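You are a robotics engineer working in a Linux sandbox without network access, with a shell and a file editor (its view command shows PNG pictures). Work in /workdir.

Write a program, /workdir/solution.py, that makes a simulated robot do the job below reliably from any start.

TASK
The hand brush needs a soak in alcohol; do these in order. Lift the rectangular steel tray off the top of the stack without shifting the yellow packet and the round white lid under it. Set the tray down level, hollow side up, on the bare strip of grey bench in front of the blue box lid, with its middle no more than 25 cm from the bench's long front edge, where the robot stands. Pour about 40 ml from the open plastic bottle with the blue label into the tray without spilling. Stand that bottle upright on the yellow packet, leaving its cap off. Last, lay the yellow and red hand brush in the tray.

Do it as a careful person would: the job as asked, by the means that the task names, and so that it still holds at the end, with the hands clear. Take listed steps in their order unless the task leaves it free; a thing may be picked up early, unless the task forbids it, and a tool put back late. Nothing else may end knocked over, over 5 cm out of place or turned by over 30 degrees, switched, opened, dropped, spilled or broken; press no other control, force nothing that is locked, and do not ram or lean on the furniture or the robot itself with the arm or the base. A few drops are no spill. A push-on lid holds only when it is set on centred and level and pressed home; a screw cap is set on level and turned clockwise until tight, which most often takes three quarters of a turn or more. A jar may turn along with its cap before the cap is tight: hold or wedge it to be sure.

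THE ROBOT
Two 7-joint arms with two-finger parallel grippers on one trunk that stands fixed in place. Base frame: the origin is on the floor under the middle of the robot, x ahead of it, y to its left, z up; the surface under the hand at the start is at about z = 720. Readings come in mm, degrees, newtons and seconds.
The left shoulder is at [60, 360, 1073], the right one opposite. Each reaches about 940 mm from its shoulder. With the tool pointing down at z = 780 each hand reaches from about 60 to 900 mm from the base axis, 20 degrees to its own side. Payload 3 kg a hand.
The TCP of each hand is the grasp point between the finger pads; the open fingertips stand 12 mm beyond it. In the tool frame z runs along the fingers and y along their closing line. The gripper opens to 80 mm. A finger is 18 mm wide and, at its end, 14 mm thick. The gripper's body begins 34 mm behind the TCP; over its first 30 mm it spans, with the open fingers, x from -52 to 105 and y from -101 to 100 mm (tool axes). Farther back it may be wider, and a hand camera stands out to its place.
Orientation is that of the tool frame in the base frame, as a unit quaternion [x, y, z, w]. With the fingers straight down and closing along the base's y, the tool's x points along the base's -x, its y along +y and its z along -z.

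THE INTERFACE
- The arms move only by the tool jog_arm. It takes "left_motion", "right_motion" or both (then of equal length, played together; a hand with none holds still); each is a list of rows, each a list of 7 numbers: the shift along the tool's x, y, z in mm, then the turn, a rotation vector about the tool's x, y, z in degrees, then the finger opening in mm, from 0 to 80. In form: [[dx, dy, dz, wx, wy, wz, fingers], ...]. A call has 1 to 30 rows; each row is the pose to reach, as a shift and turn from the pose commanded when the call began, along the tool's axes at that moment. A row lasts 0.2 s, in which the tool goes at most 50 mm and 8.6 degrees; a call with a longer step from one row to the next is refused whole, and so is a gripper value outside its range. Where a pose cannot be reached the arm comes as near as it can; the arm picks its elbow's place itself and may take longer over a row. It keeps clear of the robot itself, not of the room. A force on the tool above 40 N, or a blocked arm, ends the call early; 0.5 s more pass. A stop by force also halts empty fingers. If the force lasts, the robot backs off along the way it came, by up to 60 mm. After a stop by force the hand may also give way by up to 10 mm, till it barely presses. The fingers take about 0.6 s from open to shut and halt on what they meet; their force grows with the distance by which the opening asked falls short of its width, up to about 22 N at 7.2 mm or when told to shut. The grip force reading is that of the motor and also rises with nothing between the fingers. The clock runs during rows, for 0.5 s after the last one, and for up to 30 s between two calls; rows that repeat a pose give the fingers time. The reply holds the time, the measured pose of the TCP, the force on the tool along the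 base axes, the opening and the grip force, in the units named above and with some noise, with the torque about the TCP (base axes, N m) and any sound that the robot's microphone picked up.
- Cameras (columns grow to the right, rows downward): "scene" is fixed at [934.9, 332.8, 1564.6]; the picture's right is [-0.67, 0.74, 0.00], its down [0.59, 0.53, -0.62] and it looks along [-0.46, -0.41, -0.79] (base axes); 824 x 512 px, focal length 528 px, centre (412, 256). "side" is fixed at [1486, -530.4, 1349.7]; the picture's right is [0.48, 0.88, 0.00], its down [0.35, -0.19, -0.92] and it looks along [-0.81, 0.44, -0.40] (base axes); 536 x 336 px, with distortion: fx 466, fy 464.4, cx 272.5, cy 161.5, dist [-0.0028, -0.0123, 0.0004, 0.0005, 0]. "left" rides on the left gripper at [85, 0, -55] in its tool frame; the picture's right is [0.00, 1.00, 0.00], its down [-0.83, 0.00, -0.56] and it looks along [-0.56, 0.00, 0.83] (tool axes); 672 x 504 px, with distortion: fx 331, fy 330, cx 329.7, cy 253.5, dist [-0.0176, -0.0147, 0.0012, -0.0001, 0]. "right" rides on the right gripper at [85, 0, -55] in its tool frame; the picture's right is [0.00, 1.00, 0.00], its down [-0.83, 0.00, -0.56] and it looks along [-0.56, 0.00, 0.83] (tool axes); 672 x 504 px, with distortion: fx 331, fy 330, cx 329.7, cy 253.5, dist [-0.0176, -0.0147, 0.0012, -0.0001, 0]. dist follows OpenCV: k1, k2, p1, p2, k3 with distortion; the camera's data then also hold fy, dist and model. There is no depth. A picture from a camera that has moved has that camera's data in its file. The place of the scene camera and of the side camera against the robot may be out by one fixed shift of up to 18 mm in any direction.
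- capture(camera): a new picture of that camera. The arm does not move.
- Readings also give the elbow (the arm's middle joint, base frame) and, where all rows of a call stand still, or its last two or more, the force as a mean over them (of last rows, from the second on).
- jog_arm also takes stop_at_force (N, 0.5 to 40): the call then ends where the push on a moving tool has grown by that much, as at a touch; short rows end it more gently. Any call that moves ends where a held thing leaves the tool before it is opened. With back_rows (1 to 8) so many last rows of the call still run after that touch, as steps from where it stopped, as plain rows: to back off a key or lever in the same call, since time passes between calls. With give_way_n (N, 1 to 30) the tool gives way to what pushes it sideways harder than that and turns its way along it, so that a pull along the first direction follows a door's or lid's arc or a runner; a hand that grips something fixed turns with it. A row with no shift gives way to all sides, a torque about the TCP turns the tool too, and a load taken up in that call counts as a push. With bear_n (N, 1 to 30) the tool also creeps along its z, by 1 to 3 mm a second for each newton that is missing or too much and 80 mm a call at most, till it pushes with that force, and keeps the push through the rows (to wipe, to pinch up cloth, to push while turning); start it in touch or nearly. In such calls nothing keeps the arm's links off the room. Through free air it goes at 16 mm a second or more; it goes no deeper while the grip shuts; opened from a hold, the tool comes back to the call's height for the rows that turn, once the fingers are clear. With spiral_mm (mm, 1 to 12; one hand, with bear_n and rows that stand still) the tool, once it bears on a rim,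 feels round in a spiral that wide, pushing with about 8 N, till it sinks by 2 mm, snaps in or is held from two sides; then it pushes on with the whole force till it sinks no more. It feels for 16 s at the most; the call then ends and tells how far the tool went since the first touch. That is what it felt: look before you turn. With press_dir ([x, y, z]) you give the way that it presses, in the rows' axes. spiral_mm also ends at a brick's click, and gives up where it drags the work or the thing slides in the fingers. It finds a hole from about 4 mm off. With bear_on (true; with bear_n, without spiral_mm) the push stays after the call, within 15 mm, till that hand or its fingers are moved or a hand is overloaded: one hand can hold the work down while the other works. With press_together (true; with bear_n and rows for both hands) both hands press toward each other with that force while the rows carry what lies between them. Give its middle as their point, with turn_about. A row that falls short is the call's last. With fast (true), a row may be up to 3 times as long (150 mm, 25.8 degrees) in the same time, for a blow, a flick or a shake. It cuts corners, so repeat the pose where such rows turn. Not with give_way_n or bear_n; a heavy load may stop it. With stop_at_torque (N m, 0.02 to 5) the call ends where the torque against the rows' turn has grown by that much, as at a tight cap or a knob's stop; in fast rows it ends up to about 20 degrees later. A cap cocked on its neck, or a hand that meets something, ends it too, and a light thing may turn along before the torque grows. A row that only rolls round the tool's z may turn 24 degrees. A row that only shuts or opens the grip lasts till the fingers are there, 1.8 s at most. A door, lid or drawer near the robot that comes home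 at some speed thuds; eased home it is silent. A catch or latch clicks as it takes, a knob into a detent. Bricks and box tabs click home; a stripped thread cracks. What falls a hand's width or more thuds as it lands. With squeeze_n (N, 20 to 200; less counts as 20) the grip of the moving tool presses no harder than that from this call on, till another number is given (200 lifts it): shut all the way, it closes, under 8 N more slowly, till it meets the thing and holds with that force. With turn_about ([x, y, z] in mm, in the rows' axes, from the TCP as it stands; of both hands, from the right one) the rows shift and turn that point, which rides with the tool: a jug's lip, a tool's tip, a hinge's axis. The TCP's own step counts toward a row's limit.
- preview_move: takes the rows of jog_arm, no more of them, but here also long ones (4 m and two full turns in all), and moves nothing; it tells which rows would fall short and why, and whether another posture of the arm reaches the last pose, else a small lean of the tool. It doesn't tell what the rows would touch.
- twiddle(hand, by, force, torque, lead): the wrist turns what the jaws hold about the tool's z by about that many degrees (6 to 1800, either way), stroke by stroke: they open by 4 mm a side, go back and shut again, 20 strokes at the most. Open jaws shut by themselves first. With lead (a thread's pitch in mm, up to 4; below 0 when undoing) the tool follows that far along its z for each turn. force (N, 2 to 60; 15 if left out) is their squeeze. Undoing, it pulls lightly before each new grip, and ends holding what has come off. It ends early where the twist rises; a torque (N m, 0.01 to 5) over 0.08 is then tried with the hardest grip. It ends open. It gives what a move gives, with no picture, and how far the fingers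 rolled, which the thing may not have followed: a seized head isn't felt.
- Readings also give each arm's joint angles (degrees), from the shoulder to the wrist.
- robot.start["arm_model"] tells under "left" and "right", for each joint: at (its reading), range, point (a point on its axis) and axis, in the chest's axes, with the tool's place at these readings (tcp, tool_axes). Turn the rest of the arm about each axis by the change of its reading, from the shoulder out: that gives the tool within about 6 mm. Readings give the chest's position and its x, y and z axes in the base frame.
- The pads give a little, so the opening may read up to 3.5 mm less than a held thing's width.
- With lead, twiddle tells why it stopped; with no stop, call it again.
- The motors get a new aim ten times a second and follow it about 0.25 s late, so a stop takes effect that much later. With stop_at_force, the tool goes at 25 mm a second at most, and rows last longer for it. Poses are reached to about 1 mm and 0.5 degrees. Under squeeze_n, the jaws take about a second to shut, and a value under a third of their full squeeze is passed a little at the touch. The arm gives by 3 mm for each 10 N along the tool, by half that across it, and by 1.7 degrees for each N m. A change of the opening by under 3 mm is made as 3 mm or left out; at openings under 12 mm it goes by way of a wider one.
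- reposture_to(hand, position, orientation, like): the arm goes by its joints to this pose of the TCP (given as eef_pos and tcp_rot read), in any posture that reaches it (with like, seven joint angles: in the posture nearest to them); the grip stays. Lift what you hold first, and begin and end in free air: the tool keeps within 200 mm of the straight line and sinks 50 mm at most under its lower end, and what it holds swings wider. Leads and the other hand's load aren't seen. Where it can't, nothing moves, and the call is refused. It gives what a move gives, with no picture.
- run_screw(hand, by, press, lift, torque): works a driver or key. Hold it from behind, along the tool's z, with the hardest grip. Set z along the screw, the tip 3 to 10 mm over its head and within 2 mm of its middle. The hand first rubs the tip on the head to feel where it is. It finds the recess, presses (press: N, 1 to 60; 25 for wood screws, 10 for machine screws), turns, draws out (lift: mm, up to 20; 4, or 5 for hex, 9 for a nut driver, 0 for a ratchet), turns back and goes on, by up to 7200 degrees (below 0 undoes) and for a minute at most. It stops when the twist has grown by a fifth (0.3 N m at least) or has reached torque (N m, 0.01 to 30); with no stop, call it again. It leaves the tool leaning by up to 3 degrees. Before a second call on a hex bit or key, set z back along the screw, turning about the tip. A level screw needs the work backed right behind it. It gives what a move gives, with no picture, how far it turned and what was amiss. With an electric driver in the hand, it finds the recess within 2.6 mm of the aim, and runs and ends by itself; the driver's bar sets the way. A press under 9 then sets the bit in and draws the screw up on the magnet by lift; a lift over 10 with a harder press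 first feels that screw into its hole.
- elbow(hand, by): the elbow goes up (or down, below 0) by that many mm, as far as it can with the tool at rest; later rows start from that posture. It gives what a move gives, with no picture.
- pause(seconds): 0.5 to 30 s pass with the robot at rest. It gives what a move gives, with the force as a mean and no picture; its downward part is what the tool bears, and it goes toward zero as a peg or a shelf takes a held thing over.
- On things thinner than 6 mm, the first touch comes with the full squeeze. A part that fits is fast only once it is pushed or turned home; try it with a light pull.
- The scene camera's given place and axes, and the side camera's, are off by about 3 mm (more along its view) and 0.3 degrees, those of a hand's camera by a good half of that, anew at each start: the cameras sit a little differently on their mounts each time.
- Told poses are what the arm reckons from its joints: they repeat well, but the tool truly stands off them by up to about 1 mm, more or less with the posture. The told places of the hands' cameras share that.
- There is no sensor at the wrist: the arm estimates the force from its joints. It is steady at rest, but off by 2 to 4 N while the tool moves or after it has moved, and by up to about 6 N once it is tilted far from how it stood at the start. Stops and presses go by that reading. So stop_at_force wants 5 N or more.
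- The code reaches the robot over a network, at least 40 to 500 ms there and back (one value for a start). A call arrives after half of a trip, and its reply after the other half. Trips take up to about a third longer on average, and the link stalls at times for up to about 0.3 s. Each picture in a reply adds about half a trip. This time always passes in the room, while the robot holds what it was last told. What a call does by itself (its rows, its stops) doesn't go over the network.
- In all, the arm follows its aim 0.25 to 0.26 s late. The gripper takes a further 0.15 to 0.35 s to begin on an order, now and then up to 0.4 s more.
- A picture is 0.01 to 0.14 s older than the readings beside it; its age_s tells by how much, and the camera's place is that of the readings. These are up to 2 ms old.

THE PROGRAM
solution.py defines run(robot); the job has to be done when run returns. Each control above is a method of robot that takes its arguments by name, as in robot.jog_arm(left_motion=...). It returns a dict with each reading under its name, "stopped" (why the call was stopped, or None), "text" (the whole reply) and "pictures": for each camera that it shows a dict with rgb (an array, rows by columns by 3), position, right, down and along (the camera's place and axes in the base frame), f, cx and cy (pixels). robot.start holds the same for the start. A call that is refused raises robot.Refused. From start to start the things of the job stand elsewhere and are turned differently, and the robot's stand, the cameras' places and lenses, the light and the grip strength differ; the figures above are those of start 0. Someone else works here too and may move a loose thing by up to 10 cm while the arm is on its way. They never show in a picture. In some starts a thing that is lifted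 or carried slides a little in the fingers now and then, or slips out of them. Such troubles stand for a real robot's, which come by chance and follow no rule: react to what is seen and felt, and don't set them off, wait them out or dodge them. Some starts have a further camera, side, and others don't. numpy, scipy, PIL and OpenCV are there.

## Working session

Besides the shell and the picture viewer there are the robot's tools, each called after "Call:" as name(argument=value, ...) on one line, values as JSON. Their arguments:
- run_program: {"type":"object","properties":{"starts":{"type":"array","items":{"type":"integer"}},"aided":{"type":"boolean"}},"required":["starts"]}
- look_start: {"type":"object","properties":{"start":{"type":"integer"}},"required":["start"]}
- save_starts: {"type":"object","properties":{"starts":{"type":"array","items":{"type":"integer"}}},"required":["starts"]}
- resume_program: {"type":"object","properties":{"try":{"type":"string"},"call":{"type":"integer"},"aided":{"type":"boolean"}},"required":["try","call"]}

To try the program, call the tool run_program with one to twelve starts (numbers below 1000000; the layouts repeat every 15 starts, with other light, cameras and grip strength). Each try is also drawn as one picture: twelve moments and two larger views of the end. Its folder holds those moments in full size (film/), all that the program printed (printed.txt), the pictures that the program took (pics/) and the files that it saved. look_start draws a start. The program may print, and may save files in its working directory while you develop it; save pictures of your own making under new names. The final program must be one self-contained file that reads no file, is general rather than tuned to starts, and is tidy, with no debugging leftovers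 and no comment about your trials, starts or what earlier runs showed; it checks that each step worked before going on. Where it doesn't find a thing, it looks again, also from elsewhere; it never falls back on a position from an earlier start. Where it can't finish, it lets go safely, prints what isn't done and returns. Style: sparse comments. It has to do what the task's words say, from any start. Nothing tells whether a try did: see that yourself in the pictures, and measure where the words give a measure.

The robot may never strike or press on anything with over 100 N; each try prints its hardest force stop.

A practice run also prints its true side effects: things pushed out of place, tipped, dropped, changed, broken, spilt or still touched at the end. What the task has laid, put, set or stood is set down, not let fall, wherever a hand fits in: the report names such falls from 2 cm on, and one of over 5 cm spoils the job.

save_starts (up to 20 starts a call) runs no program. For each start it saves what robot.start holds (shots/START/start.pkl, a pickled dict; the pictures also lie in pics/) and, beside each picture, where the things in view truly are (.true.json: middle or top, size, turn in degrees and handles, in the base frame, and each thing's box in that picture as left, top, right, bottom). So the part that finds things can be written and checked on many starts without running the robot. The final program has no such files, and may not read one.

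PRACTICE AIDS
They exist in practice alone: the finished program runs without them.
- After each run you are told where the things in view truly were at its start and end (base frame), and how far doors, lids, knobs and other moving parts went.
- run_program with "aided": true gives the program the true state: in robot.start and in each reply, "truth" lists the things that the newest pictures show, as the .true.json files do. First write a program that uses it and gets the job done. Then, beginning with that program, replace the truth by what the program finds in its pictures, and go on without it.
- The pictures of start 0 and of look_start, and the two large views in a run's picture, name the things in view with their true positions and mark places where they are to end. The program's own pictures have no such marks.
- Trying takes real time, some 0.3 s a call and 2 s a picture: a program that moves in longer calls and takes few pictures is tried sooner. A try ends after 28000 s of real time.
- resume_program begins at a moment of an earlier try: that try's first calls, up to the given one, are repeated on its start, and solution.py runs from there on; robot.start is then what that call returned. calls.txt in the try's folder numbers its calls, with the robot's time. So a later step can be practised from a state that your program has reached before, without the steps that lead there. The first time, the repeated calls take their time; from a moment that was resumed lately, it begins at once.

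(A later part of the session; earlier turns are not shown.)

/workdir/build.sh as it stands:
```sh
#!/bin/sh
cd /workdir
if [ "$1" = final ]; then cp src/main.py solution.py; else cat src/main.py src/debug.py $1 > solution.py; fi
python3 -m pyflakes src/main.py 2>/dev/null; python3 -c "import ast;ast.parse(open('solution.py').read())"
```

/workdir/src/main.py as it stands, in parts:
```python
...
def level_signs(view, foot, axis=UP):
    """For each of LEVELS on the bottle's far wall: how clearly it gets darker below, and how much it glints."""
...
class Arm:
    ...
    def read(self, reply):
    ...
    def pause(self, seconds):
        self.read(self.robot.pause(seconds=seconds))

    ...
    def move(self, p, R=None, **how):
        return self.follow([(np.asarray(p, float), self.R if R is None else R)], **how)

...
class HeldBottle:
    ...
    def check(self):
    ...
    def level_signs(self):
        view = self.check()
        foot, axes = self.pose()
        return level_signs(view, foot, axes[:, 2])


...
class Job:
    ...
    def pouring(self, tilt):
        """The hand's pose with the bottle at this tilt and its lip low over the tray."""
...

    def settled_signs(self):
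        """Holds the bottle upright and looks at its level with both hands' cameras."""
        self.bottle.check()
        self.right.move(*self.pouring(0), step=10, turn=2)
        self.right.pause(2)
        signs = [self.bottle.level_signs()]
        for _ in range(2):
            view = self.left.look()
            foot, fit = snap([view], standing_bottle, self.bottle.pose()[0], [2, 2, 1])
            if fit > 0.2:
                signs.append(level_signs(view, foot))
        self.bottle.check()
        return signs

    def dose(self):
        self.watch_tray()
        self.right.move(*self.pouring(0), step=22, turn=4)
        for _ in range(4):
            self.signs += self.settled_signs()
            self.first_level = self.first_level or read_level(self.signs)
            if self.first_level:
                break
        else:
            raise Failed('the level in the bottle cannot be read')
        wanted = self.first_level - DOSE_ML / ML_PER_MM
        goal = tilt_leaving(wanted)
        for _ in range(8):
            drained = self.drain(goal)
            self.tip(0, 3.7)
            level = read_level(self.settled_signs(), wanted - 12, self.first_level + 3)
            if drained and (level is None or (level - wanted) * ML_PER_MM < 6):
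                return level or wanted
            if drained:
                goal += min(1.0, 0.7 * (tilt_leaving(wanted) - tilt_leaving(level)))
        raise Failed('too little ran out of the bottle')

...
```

```bash
cd /workdir && grep -v -E "pic |fits|snap check|tilt " runs/013_start26/dbg.txt | cut -c1-200 | grep -v " r " | head -120; cat runs/013_start26/printed.txt
```

```text
0 l __init__ [632, 232, 1102] q=[8, 5, 5, 107, 0, 67, 13] w=79.9 
4 l travel [400, 60, 1040] q=[21, -9, 18, 132, 11, 67, 33] w=79.9 
9 l travel [420, 20, 1000] q=[28, -7, 13, 140, 16, 40, -61] w=79.9 
    snap calibrate ([-0.42, 0.44, 2.76], 0.43)
    snap calibrate ([-2.43, -0.57, 1.8], 0.70)
  > find_tray ([379.86, 0.93, 778.45], R[-90.1, -0.6, -0.0])
  > find_front_edge ([238.86, 0.93, 720.0], [1.0, 0.0, 0.0])
  > find_bottle [286.18, -349.8, 720.72]
14 l locate_tray [380, 1, 941] q=[30, 0, 18, 140, 0, 40, -41] w=79.9 
  > find_tray ([379.32, 0.65, 779.36], R[-90.0, -0.3, 0.6])
    snap shift_tray ([290.37, -352.09, 724.52], 0.47)
  > tray_grasp (([335.8, 0.62, 780.91], R[90.0, 0.3, 171.4]), ([360.36, 215.93, 739.0], R[90.0, 0.0, 172.0]))
17 l carry_tray [328, 0, 825] q=[34, 13, 16, 148, -36, 17, -6] w=26.1 
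  > find_tray ([380.17, 0.85, 779.68], R[-90.2, -0.1, 0.1])
19 l carry_tray [336, 1, 780] q=[39, 22, 8, 144, -48, 12, 3] w=26.1 
20 l set_fingers [336, 1, 782] q=[40, 22, 7, 144, -49, 12, 4] w=2.7 
22 l carry_tray [336, 1, 808] q=[34, 17, 14, 146, -40, 15, -4] w=2.2 
25 l carry_tray [358, 208, 810] q=[20, 6, -5, 165, -61, 1, -14] w=0.0 stopped in row 11 (left hand): the held thing left the tool; the commanded pose is now the
  > carry_tray False
26 l set_fingers [359, 208, 809] q=[20, 6, -5, 165, -61, 1, -14] w=23.9 
28 l withdraw [353, 208, 849] q=[23, -6, 0, 172, -23, 7, -44] w=23.9 
29 l withdraw [377, 208, 900] q=[29, -16, -5, 169, -13, 20, -54] w=23.9 
30 l locate_tray [402, 208, 940] q=[33, -18, -10, 159, -5, 38, -62] w=79.9 
  > find_tray ([399.04, 174.46, 735.56], R[-90.8, -0.3, -0.2])
    snap shift_tray ([290.42, -352.17, 724.27], 0.46)
  > tray_grasp (([355.55, 175.09, 737.74], R[89.2, 0.3, 172.2]), ([360.36, 215.93, 739.0], R[90.0, 0.0, 172.0]))
34 l carry_tray [349, 175, 782] q=[38, 15, -18, 159, -73, -2, 3] w=26.3 
  > find_tray ([399.19, 174.85, 737.52], R[-90.8, 0.1, 0.2])
36 l carry_tray [355, 175, 738] q=[32, 27, -11, 145, -113, -2, 44] w=26.3 
37 l set_fingers [355, 174, 739] q=[31, 26, -10, 145, -113, -2, 45] w=2.9 
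40 l carry_tray [356, 176, 808] q=[26, 7, -3, 164, -51, 3, -17] w=2.5 
41 l carry_tray [361, 216, 808] q=[22, 6, -8, 166, -56, 1, -20] w=2.5 
43 l carry_tray [360, 217, 755] q=[24, 22, -10, 149, -115, -2, 39] w=2.5 
47 l lower [362, 215, 739] q=[17, 26, -3, 147, -121, 1, 46] w=2.9 stopped in row 15 (left hand): the force on the tool changed by as much as was asked; the 
  > carry_tray True
48 l set_fingers [361, 216, 738] q=[18, 26, -4, 147, -120, 1, 45] w=23.9 
50 l withdraw [355, 216, 777] q=[36, 17, -23, 155, -98, -5, 22] w=23.9 
52 l withdraw [380, 216, 900] q=[32, -16, -10, 169, -16, 20, -53] w=23.9 
53 l locate_tray [405, 215, 940] q=[36, -18, -14, 159, -7, 38, -62] w=79.9 
  > find_tray ([403.54, 216.32, 736.18], R[-90.1, -1.0, 1.1])
  > find_packet [378.86, -2.32, 762.0]
56 l watch_from [418, 367, 944] q=[23, -23, -27, 162, -16, 40, -80] w=79.9 
    snap approach_bottle ([288.13, -352.98, 722.3], 0.43)
    snap approach_bottle ([288.08, -351.55, 720.92], 0.39)
    snap approach_bottle ([288.16, -351.93, 721.02], 0.43)
    snap approach_bottle ([287.98, -351.78, 720.9], 0.46)
    snap approach_bottle ([287.55, -350.49, 720.29], 0.45)
  > approach_bottle True
  > find_tray ([403.05, 213.82, 734.91], R[-90.1, -0.2, -0.3])
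  > watch_tray 2.55
    snap settled_signs ([415.08, 203.84, 786.43], 0.22)
    snap settled_signs ([415.18, 203.37, 786.21], 0.24)
  > read_level 70.00
  > tilt_leaving 85.02
  > find_tray ([403.12, 213.75, 734.77], R[-90.0, -0.7, -0.7])
  > watch_tray 0.10
  > drain True
    snap settled_signs ([413.68, 202.64, 786.73], 0.25)
    snap settled_signs ([413.68, 202.49, 786.76], 0.26)
  > read_level 49.50
  > find_packet [377.86, -2.57, 762.0]
  > read_level 50.50
FINAL LEVEL 50.5
    snap stand_bottle ([379.45, -2.85, 762.52], 0.38)
  > find_tray ([403.09, 213.98, 735.01], R[-90.0, -0.1, -0.2])
  > watch_tray 0.23
134 l travel [560, 180, 1060] q=[18, -4, 2, 127, -1, 53, 10] w=79.9 
  > find_brush ([807.53, 88.59, 742.0], [0.3, -0.95, -0.0])
137 l travel [772, 73, 924] q=[19, 50, 5, 64, -4, 66, 13] w=79.9 
  > find_brush ([809.52, 91.42, 742.0], [0.3, -0.96, -0.0])
140 l take_brush [792, 69, 858] q=[12, 52, 13, 76, -19, 40, -41] w=79.9 
  > find_brush ([810.08, 91.62, 742.0], [0.3, -0.96, -0.0])
141 l take_brush [808, 63, 785] q=[14, 64, 12, 64, -19, 39, -42] w=41.9 
  > find_brush ([810.66, 91.86, 742.0], [0.3, -0.95, -0.0])
144 l take_brush [820, 62, 741] q=[15, 73, 11, 54, -18, 40, -43] w=41.9 
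146 l set_fingers [820, 62, 741] q=[15, 73, 11, 54, -18, 40, -43] w=29.5 
  > take_brush ([810.66, 91.86, 742.0], [0.3, -0.95, -0.0])
147 l carry_brush [820, 61, 761] q=[15, 70, 12, 57, -18, 40, -43] w=18.5 stopped in row 4 (left hand): the held thing left the tool; the commanded pose is now the 
148 l pause [820, 61, 760] q=[15, 71, 12, 57, -18, 40, -43] w=0.0 
150 l set_fingers [820, 61, 760] q=[15, 71, 12, 57, -18, 40, -43] w=43.7 
152 l withdraw [810, 63, 799] q=[14, 63, 12, 65, -19, 40, -42] w=43.7 
153 l withdraw [836, 64, 901] q=[14, 59, 14, 56, -16, 52, -45] w=43.7 
155 l travel [785, 46, 925] q=[21, 57, 5, 51, -5, 72, 15] w=43.7 
  > find_brush ([817.37, 93.73, 742.0], [0.28, -0.96, -0.0])
158 l take_brush [799, 70, 857] q=[13, 54, 12, 73, -17, 41, -44] w=79.7 
  > find_brush ([818.38, 95.07, 742.0], [0.29, -0.96, -0.0])
160 l take_brush [815, 67, 784] q=[14, 66, 11, 62, -17, 40, -44] w=41.8 
  > find_brush ([819.22, 93.92, 742.0], [0.29, -0.96, -0.0])
162 l take_brush [829, 63, 742] q=[16, 76, 10, 49, -16, 42, -46] w=41.8 
164 l set_fingers [829, 63, 741] q=[16, 76, 10, 49, -16, 42, -46] w=29.5 
  > take_brush ([819.22, 93.92, 742.0], [0.29, -0.96, -0.0])
165 l carry_brush [829, 63, 762] q=[16, 73, 11, 52, -16, 42, -46] w=0.0 stopped in row 4 (left hand): the held thing left the tool; the commanded pose is now the 
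167 l pause [829, 63, 761] q=[16, 73, 11, 52, -16, 42, -46] w=0.0 
169 l set_fingers [829, 63, 761] q=[16, 73, 11, 52, -16, 42, -46] w=43.6 
170 l withdraw [820, 66, 800] q=[14, 64, 11, 62, -17, 41, -45] w=43.6 
171 l withdraw [845, 66, 900] q=[15, 62, 12, 51, -15, 54, -48] w=43.6 
174 l travel [794, 48, 925] q=[21, 61, 4, 45, -4, 74, 14] w=43.6 
  > find_brush ([823.58, 96.52, 742.0], [0.23, -0.97, -0.0])
177 l take_brush [803, 74, 857] q=[12, 54, 14, 72, -17, 42, -48] w=79.6 
  > find_brush ([824.37, 97.06, 742.0], [0.24, -0.97, -0.0])
178 l take_brush [822, 69, 784] q=[13, 67, 13, 60, -17, 41, -48] w=41.6 
  > find_brush ([824.87, 97.01, 742.0], [0.24, -0.97, -0.0])
181 l take_brush [832, 66, 741] q=[15, 77, 12, 48, -17, 43, -49] w=41.6 
182 l set_fingers [832, 67, 741] q=[15, 77, 12, 48, -17, 42, -50] w=29.5 
  > take_brush ([824.87, 97.01, 742.0], [0.24, -0.97, -0.0])
184 l carry_brush [833, 66, 762] q=[14, 74, 12, 51, -17, 43, -50] w=29.5 
186 l carry_brush [814, 72, 839] q=[12, 58, 13, 68, -17, 42, -48] w=29.5 
190 l carry_brush [402, 237, 840] q=[-35, 1, 59, 166, 31, 7, -96] w=29.5 
192 l carry_brush [404, 236, 757] q=[1, 22, 16, 162, 3, -12, -78] w=29.5 
194 l lower [403, 236, 747] q=[3, 24, 14, 162, 3, -14, -79] w=29.5 stopped in row 10 (left hand): the force on the tool changed by as much as was asked; the 
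196 l set_fingers [403, 236, 747] q=[3, 24, 14, 162, 3, -14, -79] w=44.5 
198 l withdraw [398, 241, 786] q=[-5, 14, 21, 166, 0, -7, -76] w=44.5 
199 l withdraw [424, 242, 899] q=[-39, -20, 64, 161, 50, 29, -110] w=44.5 
201 l brush_in_tray [402, 243, 930] q=[-36, -33, 62, 159, 41, 46, -100] w=79.9 
  > find_brush ([402.22, 267.55, 746.01], [-0.01, -1.0, -0.0])
  > brush_in_tray True
203 l lay_brush [481, 491, 1019] q=[-63, -20, 45, 142, 18, 54, -121] w=79.9 
Poured about 42 ml.
All steps are done.
```

```bash
cd /workdir && python3 - <<'E'
s=open('src/main.py').read()
old=s[s.index("    def settled_signs(self):"):s.index("    def dose(self):")]
new='''    def settled_signs(self):
        """Holds the bottle upright and looks at its level."""
        self.bottle.check()
        self.right.move(*self.pouring(0), step=10, turn=2)
        self.right.pause(2)
        return [self.bottle.level_signs() for _ in range(2)]

'''
s=s.replace(old,new)
open('src/main.py','w').write(s)
E
./build.sh && python3 -c "import ast;ast.parse(open('solution.py').read())" && grep -v -E "pic |fits|snap check|tilt " runs/013_start22/dbg.txt | cut -c1-170 | grep -E "brush|withdraw|pause" | head -30
```

```text
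35 l withdraw [356, 215, 784] q=[29, 14, -17, 159, -85, -3, 8] w=24.2 
37 l withdraw [380, 215, 900] q=[26, -16, -3, 169, -10, 20, -57] w=24.2 
64 r pause [421, 196, 874] q=[24, 45, 21, 100, 72, 66, 41] w=53.0 
91 r pause [450, 158, 778] q=[75, 46, -22, 100, 6, 41, 107] w=53.0 
101 r pause [421, 195, 874] q=[24, 45, 21, 100, 72, 66, 41] w=53.0 
  > find_brush ([807.08, 91.49, 742.0], [0.3, -0.95, -0.0])
  > find_brush ([809.29, 92.23, 742.0], [0.3, -0.95, -0.0])
129 l take_brush [791, 69, 858] q=[12, 52, 13, 76, -19, 40, -41] w=79.6 
  > find_brush ([811.5, 91.7, 742.0], [0.3, -0.95, -0.0])
130 l take_brush [810, 64, 784] q=[14, 65, 12, 64, -19, 39, -42] w=41.3 
  > find_brush ([811.69, 90.92, 742.0], [0.3, -0.95, -0.0])
133 l take_brush [820, 61, 741] q=[15, 74, 11, 53, -18, 41, -43] w=41.3 
  > take_brush ([811.69, 90.92, 742.0], [0.3, -0.95, -0.0])
136 l carry_brush [821, 60, 761] q=[15, 71, 11, 56, -18, 41, -43] w=29.2 
138 l carry_brush [803, 65, 839] q=[13, 57, 12, 70, -18, 41, -42] w=29.2 
140 l carry_brush [684, 115, 838] q=[6, 36, 15, 108, -19, 25, -43] w=0.0 stopped in row 6 (left hand): the held thing left the tool; the commanded pose is now the 
142 l pause [684, 115, 838] q=[6, 36, 15, 108, -19, 25, -43] w=0.0 
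145 l withdraw [676, 118, 877] q=[5, 31, 17, 111, -18, 28, -45] w=44.1 
146 l withdraw [701, 118, 900] q=[4, 32, 18, 106, -16, 33, -47] w=44.1 
  > find_brush ([781.14, 143.82, 742.0], [0.43, -0.9, 0.0])
151 l take_brush [766, 117, 858] q=[10, 44, 11, 89, -18, 34, -34] w=80.0 
  > find_brush ([779.8, 139.64, 742.0], [0.49, -0.87, 0.0])
153 l take_brush [784, 113, 784] q=[13, 56, 8, 80, -19, 32, -30] w=42.1 
  > find_brush ([781.85, 137.6, 742.0], [0.48, -0.88, 0.0])
156 l take_brush [797, 109, 741] q=[14, 64, 7, 72, -19, 32, -30] w=42.1 
  > take_brush ([781.85, 137.6, 742.0], [0.48, -0.88, 0.0])
159 l carry_brush [797, 109, 761] q=[14, 61, 7, 74, -19, 33, -30] w=29.6 
161 l carry_brush [778, 110, 838] q=[12, 49, 9, 85, -18, 35, -30] w=29.6 
165 l carry_brush [408, 236, 840] q=[-40, 2, 63, 165, 26, 7, -93] w=29.6 
167 l carry_brush [409, 234, 758] q=[1, 22, 15, 162, 0, -11, -75] w=29.6 
```

Call:
run_program(starts=[30])

```text
start 30: the program ran to its end; ended at 148 s after 108 calls; force stops 0; side effects: none; picture: runs/014_start30/film.png
truly, at the start (base frame, mm): steel dish for used swabs middle [380.0, 0.0, 771.0], turned -90.0 degrees; bench front top [378.0, 170.0, 720.0], turned -90.0 degrees; alcohol refill bottle middle [275.0, -195.0, 795.0], turned 88.0 degrees; yellow taped packet middle [380.0, 0.0, 747.0], turned -90.0 degrees; yellow hand brush middle [820.0, 62.0, 732.0], turned -73.0 degrees; blue screw cap middle [500.0, -250.0, 728.0], turned -90.0 degrees; black right sandal middle [716.0, 259.0, 760.0], turned 136.0 degrees; white pail lid middle [380.0, 0.0, 726.0], turned -90.0 degrees; pale blue toothbrush middle [715.0, 91.0, 727.0], turned 95.0 degrees; white wipe middle [775.0, -91.0, 750.0], its own corners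 [[769.0, -13.0, 747.0], [708.0, -155.0, 721.0], [822.0, -179.0, 720.0], [794.0, -19.0, 744.0]], 58% lying open; steel pump dish middle [930.0, 242.0, 815.0], slid to -0.0 (shut 0.0, open 6.0); cotton swab middle [868.0, 389.0, 747.0], turned -74.0 degrees; yellow tape roll middle [780.0, -48.0, 735.0], turned -50.0 degrees; cotton swab middle [865.0, 395.0, 743.0], turned -99.0 degrees; cotton swab middle [867.0, 384.0, 741.0], turned -66.0 degrees; cotton swab middle [870.0, 394.0, 743.0], turned -99.0 degrees
truly, at the end (base frame, mm): steel dish for used swabs middle [403.0, 211.0, 729.0], turned -90.0 degrees; bench front top [378.0, 170.0, 720.0], turned -90.0 degrees; alcohol refill bottle middle [380.0, 0.0, 837.0], turned 89.0 degrees; yellow taped packet middle [380.0, 0.0, 747.0], turned -90.0 degrees; yellow hand brush middle [403.0, 234.0, 738.0], turned -91.0 degrees; blue screw cap middle [500.0, -250.0, 728.0], turned -90.0 degrees; cream brush cup middle [610.0, -570.0, 768.0], turned -90.0 degrees; black right sandal middle [716.0, 259.0, 760.0], turned 136.0 degrees
truly, parts that move: steel pump dish slides from 0 (shut) to 6 (open) mm: -0 at the start, -0 to -0 on the way, -0 at the end
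Poured about 42 ml.
All steps are done.
```

Call:
run_program(starts=[31,32,33,34,35,36,37,38,39,40,41,43])

```text
start 31: the program ran to its end; ended at 202 s after 133 calls; force stops 0; side effects: none; picture: runs/015_start31/film.png
truly, at the start (base frame, mm): steel dish for used swabs middle [430.0, 50.0, 771.0], turned -90.0 degrees; bench front top [428.0, 220.0, 720.0], turned -90.0 degrees; alcohol refill bottle middle [386.0, -75.0, 795.0], turned -88.0 degrees; yellow taped packet middle [430.0, 50.0, 747.0], turned -90.0 degrees; yellow hand brush middle [870.0, 112.0, 732.0], turned -73.0 degrees; blue screw cap middle [550.0, -200.0, 728.0], turned -90.0 degrees; white wipe middle [825.0, -41.0, 750.0], its own corners [[820.0, 37.0, 747.0], [758.0, -105.0, 721.0], [872.0, -129.0, 720.0], [844.0, 31.0, 744.0]], 58% lying open; yellow tape roll middle [830.0, 2.0, 735.0], turned -50.0 degrees; black right sandal middle [766.0, 310.0, 760.0], turned 136.0 degrees; white pail lid middle [430.0, 50.0, 726.0], turned -90.0 degrees
truly, at the end (base frame, mm): steel dish for used swabs middle [455.0, 266.0, 729.0], turned -90.0 degrees; bench front top [428.0, 220.0, 720.0], turned -90.0 degrees; alcohol refill bottle middle [429.0, 46.0, 837.0], turned -69.0 degrees; yellow taped packet middle [430.0, 50.0, 747.0], turned -90.0 degrees; yellow hand brush middle [454.0, 291.0, 738.0], turned -90.0 degrees; blue screw cap middle [550.0, -200.0, 728.0], turned -90.0 degrees; cream brush cup middle [660.0, -520.0, 768.0], turned -90.0 degrees; black right sandal middle [766.0, 310.0, 760.0], turned 136.0 degrees
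truly, parts that move: steel pump dish slides from 0 (shut) to 6 (open) mm: -0 at the start, -0 to -0 on the way, -0 at the end
Poured about 46 ml.
All steps are done.

start 32: the program ran to its end; ended at 151 s after 109 calls; force stops 0; side effects: none; picture: runs/015_start32/film.png
truly, at the start (base frame, mm): steel dish for used swabs middle [430.0, 50.0, 771.0], turned -90.0 degrees; bench front top [428.0, 220.0, 720.0], turned -90.0 degrees; alcohol refill bottle middle [393.0, -254.0, 795.0], turned 8.0 degrees; yellow taped packet middle [430.0, 50.0, 747.0], turned -90.0 degrees; yellow hand brush middle [870.0, 112.0, 732.0], turned -73.0 degrees; blue screw cap middle [550.0, -200.0, 728.0], turned -90.0 degrees; white pail lid middle [430.0, 50.0, 726.0], turned -90.0 degrees; cream brush cup middle [660.0, -520.0, 768.0], turned -90.0 degrees; black right sandal middle [766.0, 309.0, 760.0], turned 136.0 degrees
truly, at the end (base frame, mm): steel dish for used swabs middle [456.0, 263.0, 729.0], turned -90.0 degrees; bench front top [428.0, 220.0, 720.0], turned -90.0 degrees; alcohol refill bottle middle [426.0, 48.0, 837.0], turned 19.0 degrees; yellow taped packet middle [430.0, 50.0, 747.0], turned -90.0 degrees; yellow hand brush middle [453.0, 286.0, 738.0], turned -91.0 degrees; blue screw cap middle [550.0, -200.0, 728.0], turned -90.0 degrees; cream brush cup middle [660.0, -520.0, 768.0], turned -90.0 degrees; black right sandal middle [766.0, 309.0, 760.0], turned 136.0 degrees
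truly, parts that move: steel pump dish slides from 0 (shut) to 6 (open) mm: -0 at the start, -0 to -0 on the way, -0 at the end
Poured about 39 ml.
All steps are done.

start 33: the program ran to its end; ended at 191 s after 140 calls; force stops 0; side effects: none; picture: runs/015_start33/film.png
truly, at the start (base frame, mm): steel dish for used swabs middle [380.0, 0.0, 771.0], turned -90.0 degrees; bench front top [378.0, 170.0, 720.0], turned -90.0 degrees; alcohol refill bottle middle [483.0, -346.0, 795.0], turned -1.0 degrees; yellow taped packet middle [380.0, 0.0, 747.0], turned -90.0 degrees; yellow hand brush middle [820.0, 62.0, 732.0], turned -73.0 degrees; blue screw cap middle [500.0, -250.0, 728.0], turned -90.0 degrees; black right sandal middle [716.0, 260.0, 760.0], turned 136.0 degrees; pale blue toothbrush middle [715.0, 91.0, 727.0], turned 95.0 degrees; white pail lid middle [380.0, 0.0, 726.0], turned -90.0 degrees; steel pump dish middle [930.0, 242.0, 815.0], slid to -0.0 (shut 0.0, open 6.0); steel pump collar middle [930.0, 242.0, 768.0], turned -81.0 degrees
truly, at the end (base frame, mm): steel dish for used swabs middle [407.0, 213.0, 729.0], turned -90.0 degrees; bench front top [378.0, 170.0, 720.0], turned -90.0 degrees; alcohol refill bottle middle [377.0, -3.0, 837.0], turned 33.0 degrees; yellow taped packet middle [380.0, 0.0, 747.0], turned -90.0 degrees; yellow hand brush middle [389.0, 240.0, 738.0], turned -94.0 degrees; blue screw cap middle [500.0, -250.0, 728.0], turned -90.0 degrees; cream brush cup middle [610.0, -570.0, 768.0], turned -90.0 degrees; black right sandal middle [716.0, 260.0, 760.0], turned 136.0 degrees
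truly, parts that move: steel pump dish slides from 0 (shut) to 6 (open) mm: -0 at the start, -0 to -0 on the way, -0 at the end
Poured about 40 ml.
All steps are done.

start 34: the program ran to its end; ended at 229 s after 180 calls; force stops 0; side effects: none; picture: runs/015_start34/film.png
truly, at the start (base frame, mm): steel dish for used swabs middle [380.0, 50.0, 771.0], turned -90.0 degrees; bench front top [378.0, 220.0, 720.0], turned -90.0 degrees; alcohol refill bottle middle [420.0, -232.0, 795.0], turned 78.0 degrees; yellow taped packet middle [380.0, 50.0, 747.0], turned -90.0 degrees; yellow hand brush middle [820.0, 112.0, 732.0], turned -73.0 degrees; black right sandal middle [716.0, 310.0, 760.0], turned 136.0 degrees; blue screw cap middle [500.0, -200.0, 728.0], turned -90.0 degrees; white wipe middle [775.0, -41.0, 750.0], its own corners [[770.0, 37.0, 747.0], [708.0, -105.0, 721.0], [822.0, -129.0, 720.0], [794.0, 31.0, 744.0]], 58% lying open; yellow tape roll middle [780.0, 2.0, 735.0], turned -50.0 degrees; pale blue toothbrush middle [715.0, 141.0, 727.0], turned 95.0 degrees; steel pump dish middle [930.0, 292.0, 815.0], slid to -0.0 (shut 0.0, open 6.0); steel pump collar middle [930.0, 292.0, 768.0], turned -81.0 degrees; cotton swab middle [868.0, 439.0, 747.0], turned -74.0 degrees; cotton swab middle [867.0, 434.0, 741.0], turned -66.0 degrees; cotton swab middle [865.0, 446.0, 743.0], turned -99.0 degrees; cotton swab middle [870.0, 444.0, 743.0], turned -98.0 degrees
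truly, at the end (base frame, mm): steel dish for used swabs middle [403.0, 264.0, 729.0], turned -90.0 degrees; bench front top [378.0, 220.0, 720.0], turned -90.0 degrees; alcohol refill bottle middle [378.0, 46.0, 837.0], turned 105.0 degrees; yellow taped packet middle [380.0, 50.0, 747.0], turned -90.0 degrees; yellow hand brush middle [402.0, 286.0, 738.0], turned -90.0 degrees; blue screw cap middle [500.0, -200.0, 728.0], turned -90.0 degrees; cream brush cup middle [610.0, -520.0, 768.0], turned -90.0 degrees; black right sandal middle [716.0, 310.0, 760.0], turned 136.0 degrees
truly, parts that move: steel pump dish slides from 0 (shut) to 6 (open) mm: -0 at the start, -0 to -0 on the way, -0 at the end
Poured about 35 ml.
All steps are done.

start 35: the program ran to its end; ended at 173 s after 108 calls; force stops 0; side effects: none; picture: runs/015_start35/film.png
truly, at the start (base frame, mm): steel dish for used swabs middle [380.0, 0.0, 771.0], turned -90.0 degrees; bench front top [378.0, 170.0, 720.0], turned -90.0 degrees; alcohol refill bottle middle [402.0, -351.0, 795.0], turned 105.0 degrees; yellow taped packet middle [380.0, 0.0, 747.0], turned -90.0 degrees; yellow hand brush middle [820.0, 62.0, 732.0], turned -73.0 degrees; black right sandal middle [716.0, 259.0, 760.0], turned 136.0 degrees; blue screw cap middle [500.0, -250.0, 728.0], turned -90.0 degrees; pale blue toothbrush middle [715.0, 91.0, 727.0], turned 95.0 degrees; white wipe middle [775.0, -91.0, 750.0], its own corners [[769.0, -13.0, 747.0], [708.0, -155.0, 721.0], [822.0, -179.0, 720.0], [794.0, -19.0, 744.0]], 58% lying open; steel pump dish middle [930.0, 242.0, 815.0], slid to -0.0 (shut 0.0, open 6.0)
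truly, at the end (base frame, mm): steel dish for used swabs middle [404.0, 212.0, 729.0], turned -90.0 degrees; bench front top [378.0, 170.0, 720.0], turned -90.0 degrees; alcohol refill bottle middle [379.0, -4.0, 837.0], turned 127.0 degrees; yellow taped packet middle [380.0, 0.0, 747.0], turned -90.0 degrees; yellow hand brush middle [402.0, 236.0, 738.0], turned -91.0 degrees; blue screw cap middle [500.0, -250.0, 728.0], turned -90.0 degrees; cream brush cup middle [610.0, -570.0, 768.0], turned -90.0 degrees; black right sandal middle [716.0, 259.0, 760.0], turned 136.0 degrees
truly, parts that move: steel pump dish slides from 0 (shut) to 6 (open) mm: -0 at the start, -0 to -0 on the way, -0 at the end
Poured about 43 ml.
All steps are done.

start 36: the program ran to its end; ended at 177 s after 125 calls; force stops 0; side effects: none; picture: runs/015_start36/film.png
truly, at the start (base frame, mm): steel dish for used swabs middle [380.0, 0.0, 771.0], turned -90.0 degrees; bench front top [378.0, 170.0, 720.0], turned -90.0 degrees; alcohol refill bottle middle [362.0, -130.0, 795.0], turned 14.0 degrees; yellow taped packet middle [380.0, 0.0, 747.0], turned -90.0 degrees; yellow hand brush middle [820.0, 62.0, 732.0], turned -73.0 degrees; blue screw cap middle [500.0, -250.0, 728.0], turned -90.0 degrees; black right sandal middle [716.0, 260.0, 760.0], turned 136.0 degrees; white wipe middle [775.0, -91.0, 750.0], its own corners [[770.0, -13.0, 747.0], [708.0, -155.0, 721.0], [822.0, -179.0, 720.0], [794.0, -19.0, 744.0]], 58% lying open; pale blue toothbrush middle [715.0, 91.0, 727.0], turned 95.0 degrees; yellow tape roll middle [780.0, -48.0, 735.0], turned -50.0 degrees; cream brush cup middle [610.0, -570.0, 768.0], turned -90.0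 degrees; white pail lid middle [380.0, 0.0, 726.0], turned -90.0 degrees
truly, at the end (base frame, mm): steel dish for used swabs middle [408.0, 216.0, 729.0], turned -90.0 degrees; bench front top [378.0, 170.0, 720.0], turned -90.0 degrees; alcohol refill bottle middle [381.0, -6.0, 837.0], turned 29.0 degrees; yellow taped packet middle [380.0, 0.0, 747.0], turned -90.0 degrees; yellow hand brush middle [410.0, 237.0, 738.0], turned -90.0 degrees; blue screw cap middle [500.0, -250.0, 728.0], turned -90.0 degrees; cream brush cup middle [610.0, -570.0, 768.0], turned -90.0 degrees; black right sandal middle [716.0, 260.0, 760.0], turned 136.0 degrees
truly, parts that move: steel pump dish slides from 0 (shut) to 6 (open) mm: -0 at the start, -0 to -0 on the way, -0 at the end
Poured about 42 ml.
All steps are done.

start 37: the program ran to its end; ended at 210 s after 165 calls; force stops 0; side effects: none; picture: runs/015_start37/film.png
truly, at the start (base frame, mm): steel dish for used swabs middle [380.0, 0.0, 771.0], turned -90.0 degrees; bench front top [378.0, 170.0, 720.0], turned -90.0 degrees; alcohol refill bottle middle [504.0, -39.0, 795.0], turned -101.0 degrees; yellow taped packet middle [380.0, 0.0, 747.0], turned -90.0 degrees; yellow hand brush middle [820.0, 62.0, 732.0], turned -73.0 degrees; black right sandal middle [716.0, 259.0, 760.0], turned 136.0 degrees; pale blue toothbrush middle [715.0, 91.0, 727.0], turned 95.0 degrees; steel pump dish middle [930.0, 242.0, 815.0], slid to -0.0 (shut 0.0, open 6.0); blue screw cap middle [500.0, -250.0, 728.0], turned -90.0 degrees; steel pump collar middle [930.0, 242.0, 768.0], turned -81.0 degrees; white wipe middle [775.0, -91.0, 750.0], its own corners [[769.0, -13.0,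 747.0], [708.0, -155.0, 721.0], [822.0, -179.0, 720.0], [794.0, -19.0, 744.0]], 58% lying open; cotton swab middle [868.0, 389.0, 747.0], turned -74.0 degrees; cotton swab middle [865.0, 395.0, 743.0], turned -99.0 degrees; cotton swab middle [867.0, 384.0, 741.0], turned -66.0 degrees; cotton swab middle [870.0, 394.0, 743.0], turned -99.0 degrees; cotton swab middle [871.0, 386.0, 741.0], turned -66.0 degrees
truly, at the end (base frame, mm): steel dish for used swabs middle [404.0, 212.0, 729.0], turned -90.0 degrees; bench front top [378.0, 170.0, 720.0], turned -90.0 degrees; alcohol refill bottle middle [504.0, -40.0, 795.0], turned -89.0 degrees; yellow taped packet middle [380.0, 0.0, 747.0], turned -90.0 degrees; yellow hand brush middle [820.0, 62.0, 732.0], turned -73.0 degrees; blue screw cap middle [500.0, -250.0, 728.0], turned -90.0 degrees; white pail lid middle [380.0, 0.0, 726.0], turned -90.0 degrees; white wipe middle [775.0, -91.0, 750.0], its own corners [[769.0, -13.0, 747.0], [708.0, -155.0, 721.0], [822.0, -179.0, 720.0], [794.0, -19.0, 744.0]], 58% lying open; yellow tape roll middle [780.0, -48.0, 735.0], turned -50.0 degrees; black right sandal middle [716.0, 259.0, 760.0], turned 136.0 degrees; pale blue toothbrush middle [715.0, 91.0, 727.0], turned 95.0 degrees; cream brush cup middle [610.0, -570.0, 768.0], turned -90.0 degrees
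truly, parts that move: steel pump dish slides from 0 (shut) to 6 (open) mm: -0 at the start, -0 to -0 on the way, -0 at the end
Stopped: too little ran out of the bottle. Not done: pour the alcohol; stand the bottle on the packet; lay the brush in the tray.

start 38: the program ran to its end; ended at 143 s after 108 calls; force stops 0; side effects: none; picture: runs/015_start38/film.png
truly, at the start (base frame, mm): steel dish for used swabs middle [430.0, 50.0, 771.0], turned -90.0 degrees; bench front top [428.0, 220.0, 720.0], turned -90.0 degrees; alcohol refill bottle middle [383.0, -257.0, 795.0], turned 8.0 degrees; yellow taped packet middle [430.0, 50.0, 747.0], turned -90.0 degrees; yellow hand brush middle [870.0, 112.0, 732.0], turned -73.0 degrees; blue screw cap middle [550.0, -200.0, 728.0], turned -90.0 degrees; white wipe middle [825.0, -41.0, 750.0], its own corners [[820.0, 37.0, 747.0], [758.0, -105.0, 721.0], [872.0, -129.0, 720.0], [844.0, 31.0, 744.0]], 58% lying open; white pail lid middle [430.0, 50.0, 726.0], turned -90.0 degrees; yellow tape roll middle [830.0, 2.0, 735.0], turned -50.0 degrees; pale blue toothbrush middle [765.0, 141.0, 727.0], turned 95.0 degrees
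truly, at the end (base frame, mm): steel dish for used swabs middle [454.0, 264.0, 729.0], turned -90.0 degrees; bench front top [428.0, 220.0, 720.0], turned -90.0 degrees; alcohol refill bottle middle [428.0, 46.0, 837.0], turned 18.0 degrees; yellow taped packet middle [430.0, 50.0, 747.0], turned -90.0 degrees; yellow hand brush middle [452.0, 288.0, 738.0], turned -90.0 degrees; blue screw cap middle [550.0, -200.0, 728.0], turned -90.0 degrees; cream brush cup middle [660.0, -520.0, 768.0], turned -90.0 degrees; black right sandal middle [766.0, 310.0, 760.0], turned 136.0 degrees
truly, parts that move: steel pump dish slides from 0 (shut) to 6 (open) mm: -0 at the start, -0 to -0 on the way, -0 at the end
Poured about 38 ml.
All steps are done.

start 39: the program ran to its end; ended at 221 s after 134 calls; force stops 0; side effects: none; picture: runs/015_start39/film.png
truly, at the start (base frame, mm): steel dish for used swabs middle [430.0, 50.0, 771.0], turned -90.0 degrees; bench front top [428.0, 220.0, 720.0], turned -90.0 degrees; alcohol refill bottle middle [387.0, -306.0, 795.0], turned 5.0 degrees; yellow taped packet middle [430.0, 50.0, 747.0], turned -90.0 degrees; yellow hand brush middle [870.0, 112.0, 732.0], turned -73.0 degrees; blue screw cap middle [550.0, -200.0, 728.0], turned -90.0 degrees; white pail lid middle [430.0, 50.0, 726.0], turned -90.0 degrees; white wipe middle [825.0, -41.0, 750.0], its own corners [[820.0, 37.0, 747.0], [758.0, -105.0, 721.0], [872.0, -129.0, 720.0], [844.0, 31.0, 744.0]], 58% lying open
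truly, at the end (base frame, mm): steel dish for used swabs middle [454.0, 265.0, 729.0], turned -90.0 degrees; bench front top [428.0, 220.0, 720.0], turned -90.0 degrees; alcohol refill bottle middle [429.0, 49.0, 837.0], turned 15.0 degrees; yellow taped packet middle [430.0, 50.0, 747.0], turned -90.0 degrees; yellow hand brush middle [451.0, 290.0, 738.0], turned -91.0 degrees; blue screw cap middle [550.0, -200.0, 728.0], turned -90.0 degrees; cream brush cup middle [660.0, -520.0, 768.0], turned -90.0 degrees; black right sandal middle [766.0, 309.0, 760.0], turned 136.0 degrees
truly, parts that move: steel pump dish slides from 0 (shut) to 6 (open) mm: -0 at the start, -0 to -0 on the way, -0 at the end
Poured about 45 ml.
All steps are done.

start 40: the program ran to its end; ended at 172 s after 110 calls; force stops 0; side effects: none; picture: runs/015_start40/film.png
truly, at the start (base frame, mm): steel dish for used swabs middle [380.0, 0.0, 771.0], turned -90.0 degrees; bench front top [378.0, 170.0, 720.0], turned -90.0 degrees; alcohol refill bottle middle [469.0, -382.0, 795.0], turned -85.0 degrees; yellow taped packet middle [380.0, 0.0, 747.0], turned -90.0 degrees; yellow hand brush middle [820.0, 62.0, 732.0], turned -73.0 degrees; blue screw cap middle [500.0, -250.0, 728.0], turned -90.0 degrees; black right sandal middle [716.0, 259.0, 760.0], turned 136.0 degrees; white pail lid middle [380.0, 0.0, 726.0], turned -90.0 degrees; pale blue toothbrush middle [715.0, 91.0, 727.0], turned 95.0 degrees
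truly, at the end (base frame, mm): steel dish for used swabs middle [407.0, 215.0, 729.0], turned -89.0 degrees; bench front top [378.0, 170.0, 720.0], turned -90.0 degrees; alcohol refill bottle middle [378.0, -3.0, 837.0], turned -50.0 degrees; yellow taped packet middle [380.0, 0.0, 747.0], turned -90.0 degrees; yellow hand brush middle [406.0, 239.0, 738.0], turned -90.0 degrees; blue screw cap middle [500.0, -250.0, 728.0], turned -90.0 degrees; cream brush cup middle [610.0, -570.0, 768.0], turned -90.0 degrees; black right sandal middle [716.0, 259.0, 760.0], turned 136.0 degrees
truly, parts that move: steel pump dish slides from 0 (shut) to 6 (open) mm: -0 at the start, -0 to -0 on the way, -0 at the end
Poured about 41 ml.
All steps are done.

start 41: the program ran to its end; ended at 156 s after 109 calls; force stops 0; side effects: none; picture: runs/015_start41/film.png
truly, at the start (base frame, mm): steel dish for used swabs middle [380.0, 0.0, 771.0], turned -90.0 degrees; bench front top [378.0, 170.0, 720.0], turned -90.0 degrees; alcohol refill bottle middle [287.0, -350.0, 795.0], turned 156.0 degrees; yellow taped packet middle [380.0, 0.0, 747.0], turned -90.0 degrees; yellow hand brush middle [820.0, 62.0, 732.0], turned -73.0 degrees; blue screw cap middle [500.0, -250.0, 728.0], turned -90.0 degrees; white wipe middle [775.0, -91.0, 750.0], its own corners [[770.0, -13.0, 747.0], [708.0, -155.0, 721.0], [822.0, -179.0, 720.0], [794.0, -19.0, 744.0]], 58% lying open; black right sandal middle [716.0, 260.0, 760.0], turned 136.0 degrees; pale blue toothbrush middle [715.0, 91.0, 727.0], turned 95.0 degrees; yellow tape roll middle [780.0, -48.0, 735.0], turned -50.0 degrees; steel pump dish middle [930.0, 242.0, 815.0], slid to -0.0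 (shut 0.0, open 6.0); steel pump collar middle [930.0, 242.0, 768.0], turned -81.0 degrees; cream brush cup middle [610.0, -570.0, 768.0], turned -90.0 degrees
truly, at the end (base frame, mm): steel dish for used swabs middle [402.0, 213.0, 729.0], turned -90.0 degrees; bench front top [378.0, 170.0, 720.0], turned -90.0 degrees; alcohol refill bottle middle [378.0, -5.0, 837.0], turned 161.0 degrees; yellow taped packet middle [380.0, 0.0, 747.0], turned -90.0 degrees; yellow hand brush middle [401.0, 234.0, 738.0], turned -90.0 degrees; blue screw cap middle [500.0, -250.0, 728.0], turned -90.0 degrees; cream brush cup middle [610.0, -570.0, 768.0], turned -90.0 degrees; black right sandal middle [716.0, 260.0, 760.0], turned 136.0 degrees
truly, parts that move: steel pump dish slides from 0 (shut) to 6 (open) mm: -0 at the start, -0 to -0 on the way, -0 at the end
Poured about 47 ml.
All steps are done.

start 43: the program ran to its end; ended at 181 s after 110 calls; force stops 0; side effects: none; picture: runs/015_start43/film.png
truly, at the start (base frame, mm): steel dish for used swabs middle [380.0, 0.0, 771.0], turned -90.0 degrees; bench front top [378.0, 170.0, 720.0], turned -90.0 degrees; alcohol refill bottle middle [346.0, -385.0, 795.0], turned -36.0 degrees; yellow taped packet middle [380.0, 0.0, 747.0], turned -90.0 degrees; yellow hand brush middle [820.0, 62.0, 732.0], turned -73.0 degrees; black right sandal middle [716.0, 259.0, 760.0], turned 136.0 degrees; blue screw cap middle [500.0, -250.0, 728.0], turned -90.0 degrees; white wipe middle [775.0, -91.0, 750.0], its own corners [[769.0, -13.0, 747.0], [708.0, -155.0, 721.0], [822.0, -179.0, 720.0], [794.0, -19.0, 744.0]], 58% lying open; pale blue toothbrush middle [715.0, 91.0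, 727.0], turned 95.0 degrees; yellow tape roll middle [780.0, -48.0, 735.0], turned -50.0 degrees; steel pump dish middle [930.0, 242.0, 815.0], slid to -0.0 (shut 0.0, open 6.0); cream brush cup middle [610.0, -570.0, 768.0], turned -90.0 degrees; cotton swab middle [868.0, 389.0, 747.0], turned -74.0 degrees; steel pump collar middle [930.0, 242.0, 768.0], turned -81.0 degrees; cotton swab middle [865.0, 395.0, 743.0], turned -99.0 degrees; cotton swab middle [867.0, 384.0, 741.0], turned -66.0 degrees
truly, at the end (base frame, mm): steel dish for used swabs middle [405.0, 213.0, 729.0], turned -90.0 degrees; bench front top [378.0, 170.0, 720.0], turned -90.0 degrees; alcohol refill bottle middle [379.0, -4.0, 837.0], turned -24.0 degrees; yellow taped packet middle [380.0, 0.0, 747.0], turned -90.0 degrees; yellow hand brush middle [403.0, 236.0, 738.0], turned -91.0 degrees; blue screw cap middle [500.0, -250.0, 728.0], turned -90.0 degrees; cream brush cup middle [610.0, -570.0, 768.0], turned -90.0 degrees; black right sandal middle [716.0, 259.0, 760.0], turned 136.0 degrees
truly, parts that move: steel pump dish slides from 0 (shut) to 6 (open) mm: -0 at the start, -0 to -0 on the way, -0 at the end
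Poured about 40 ml.
All steps are done.
```

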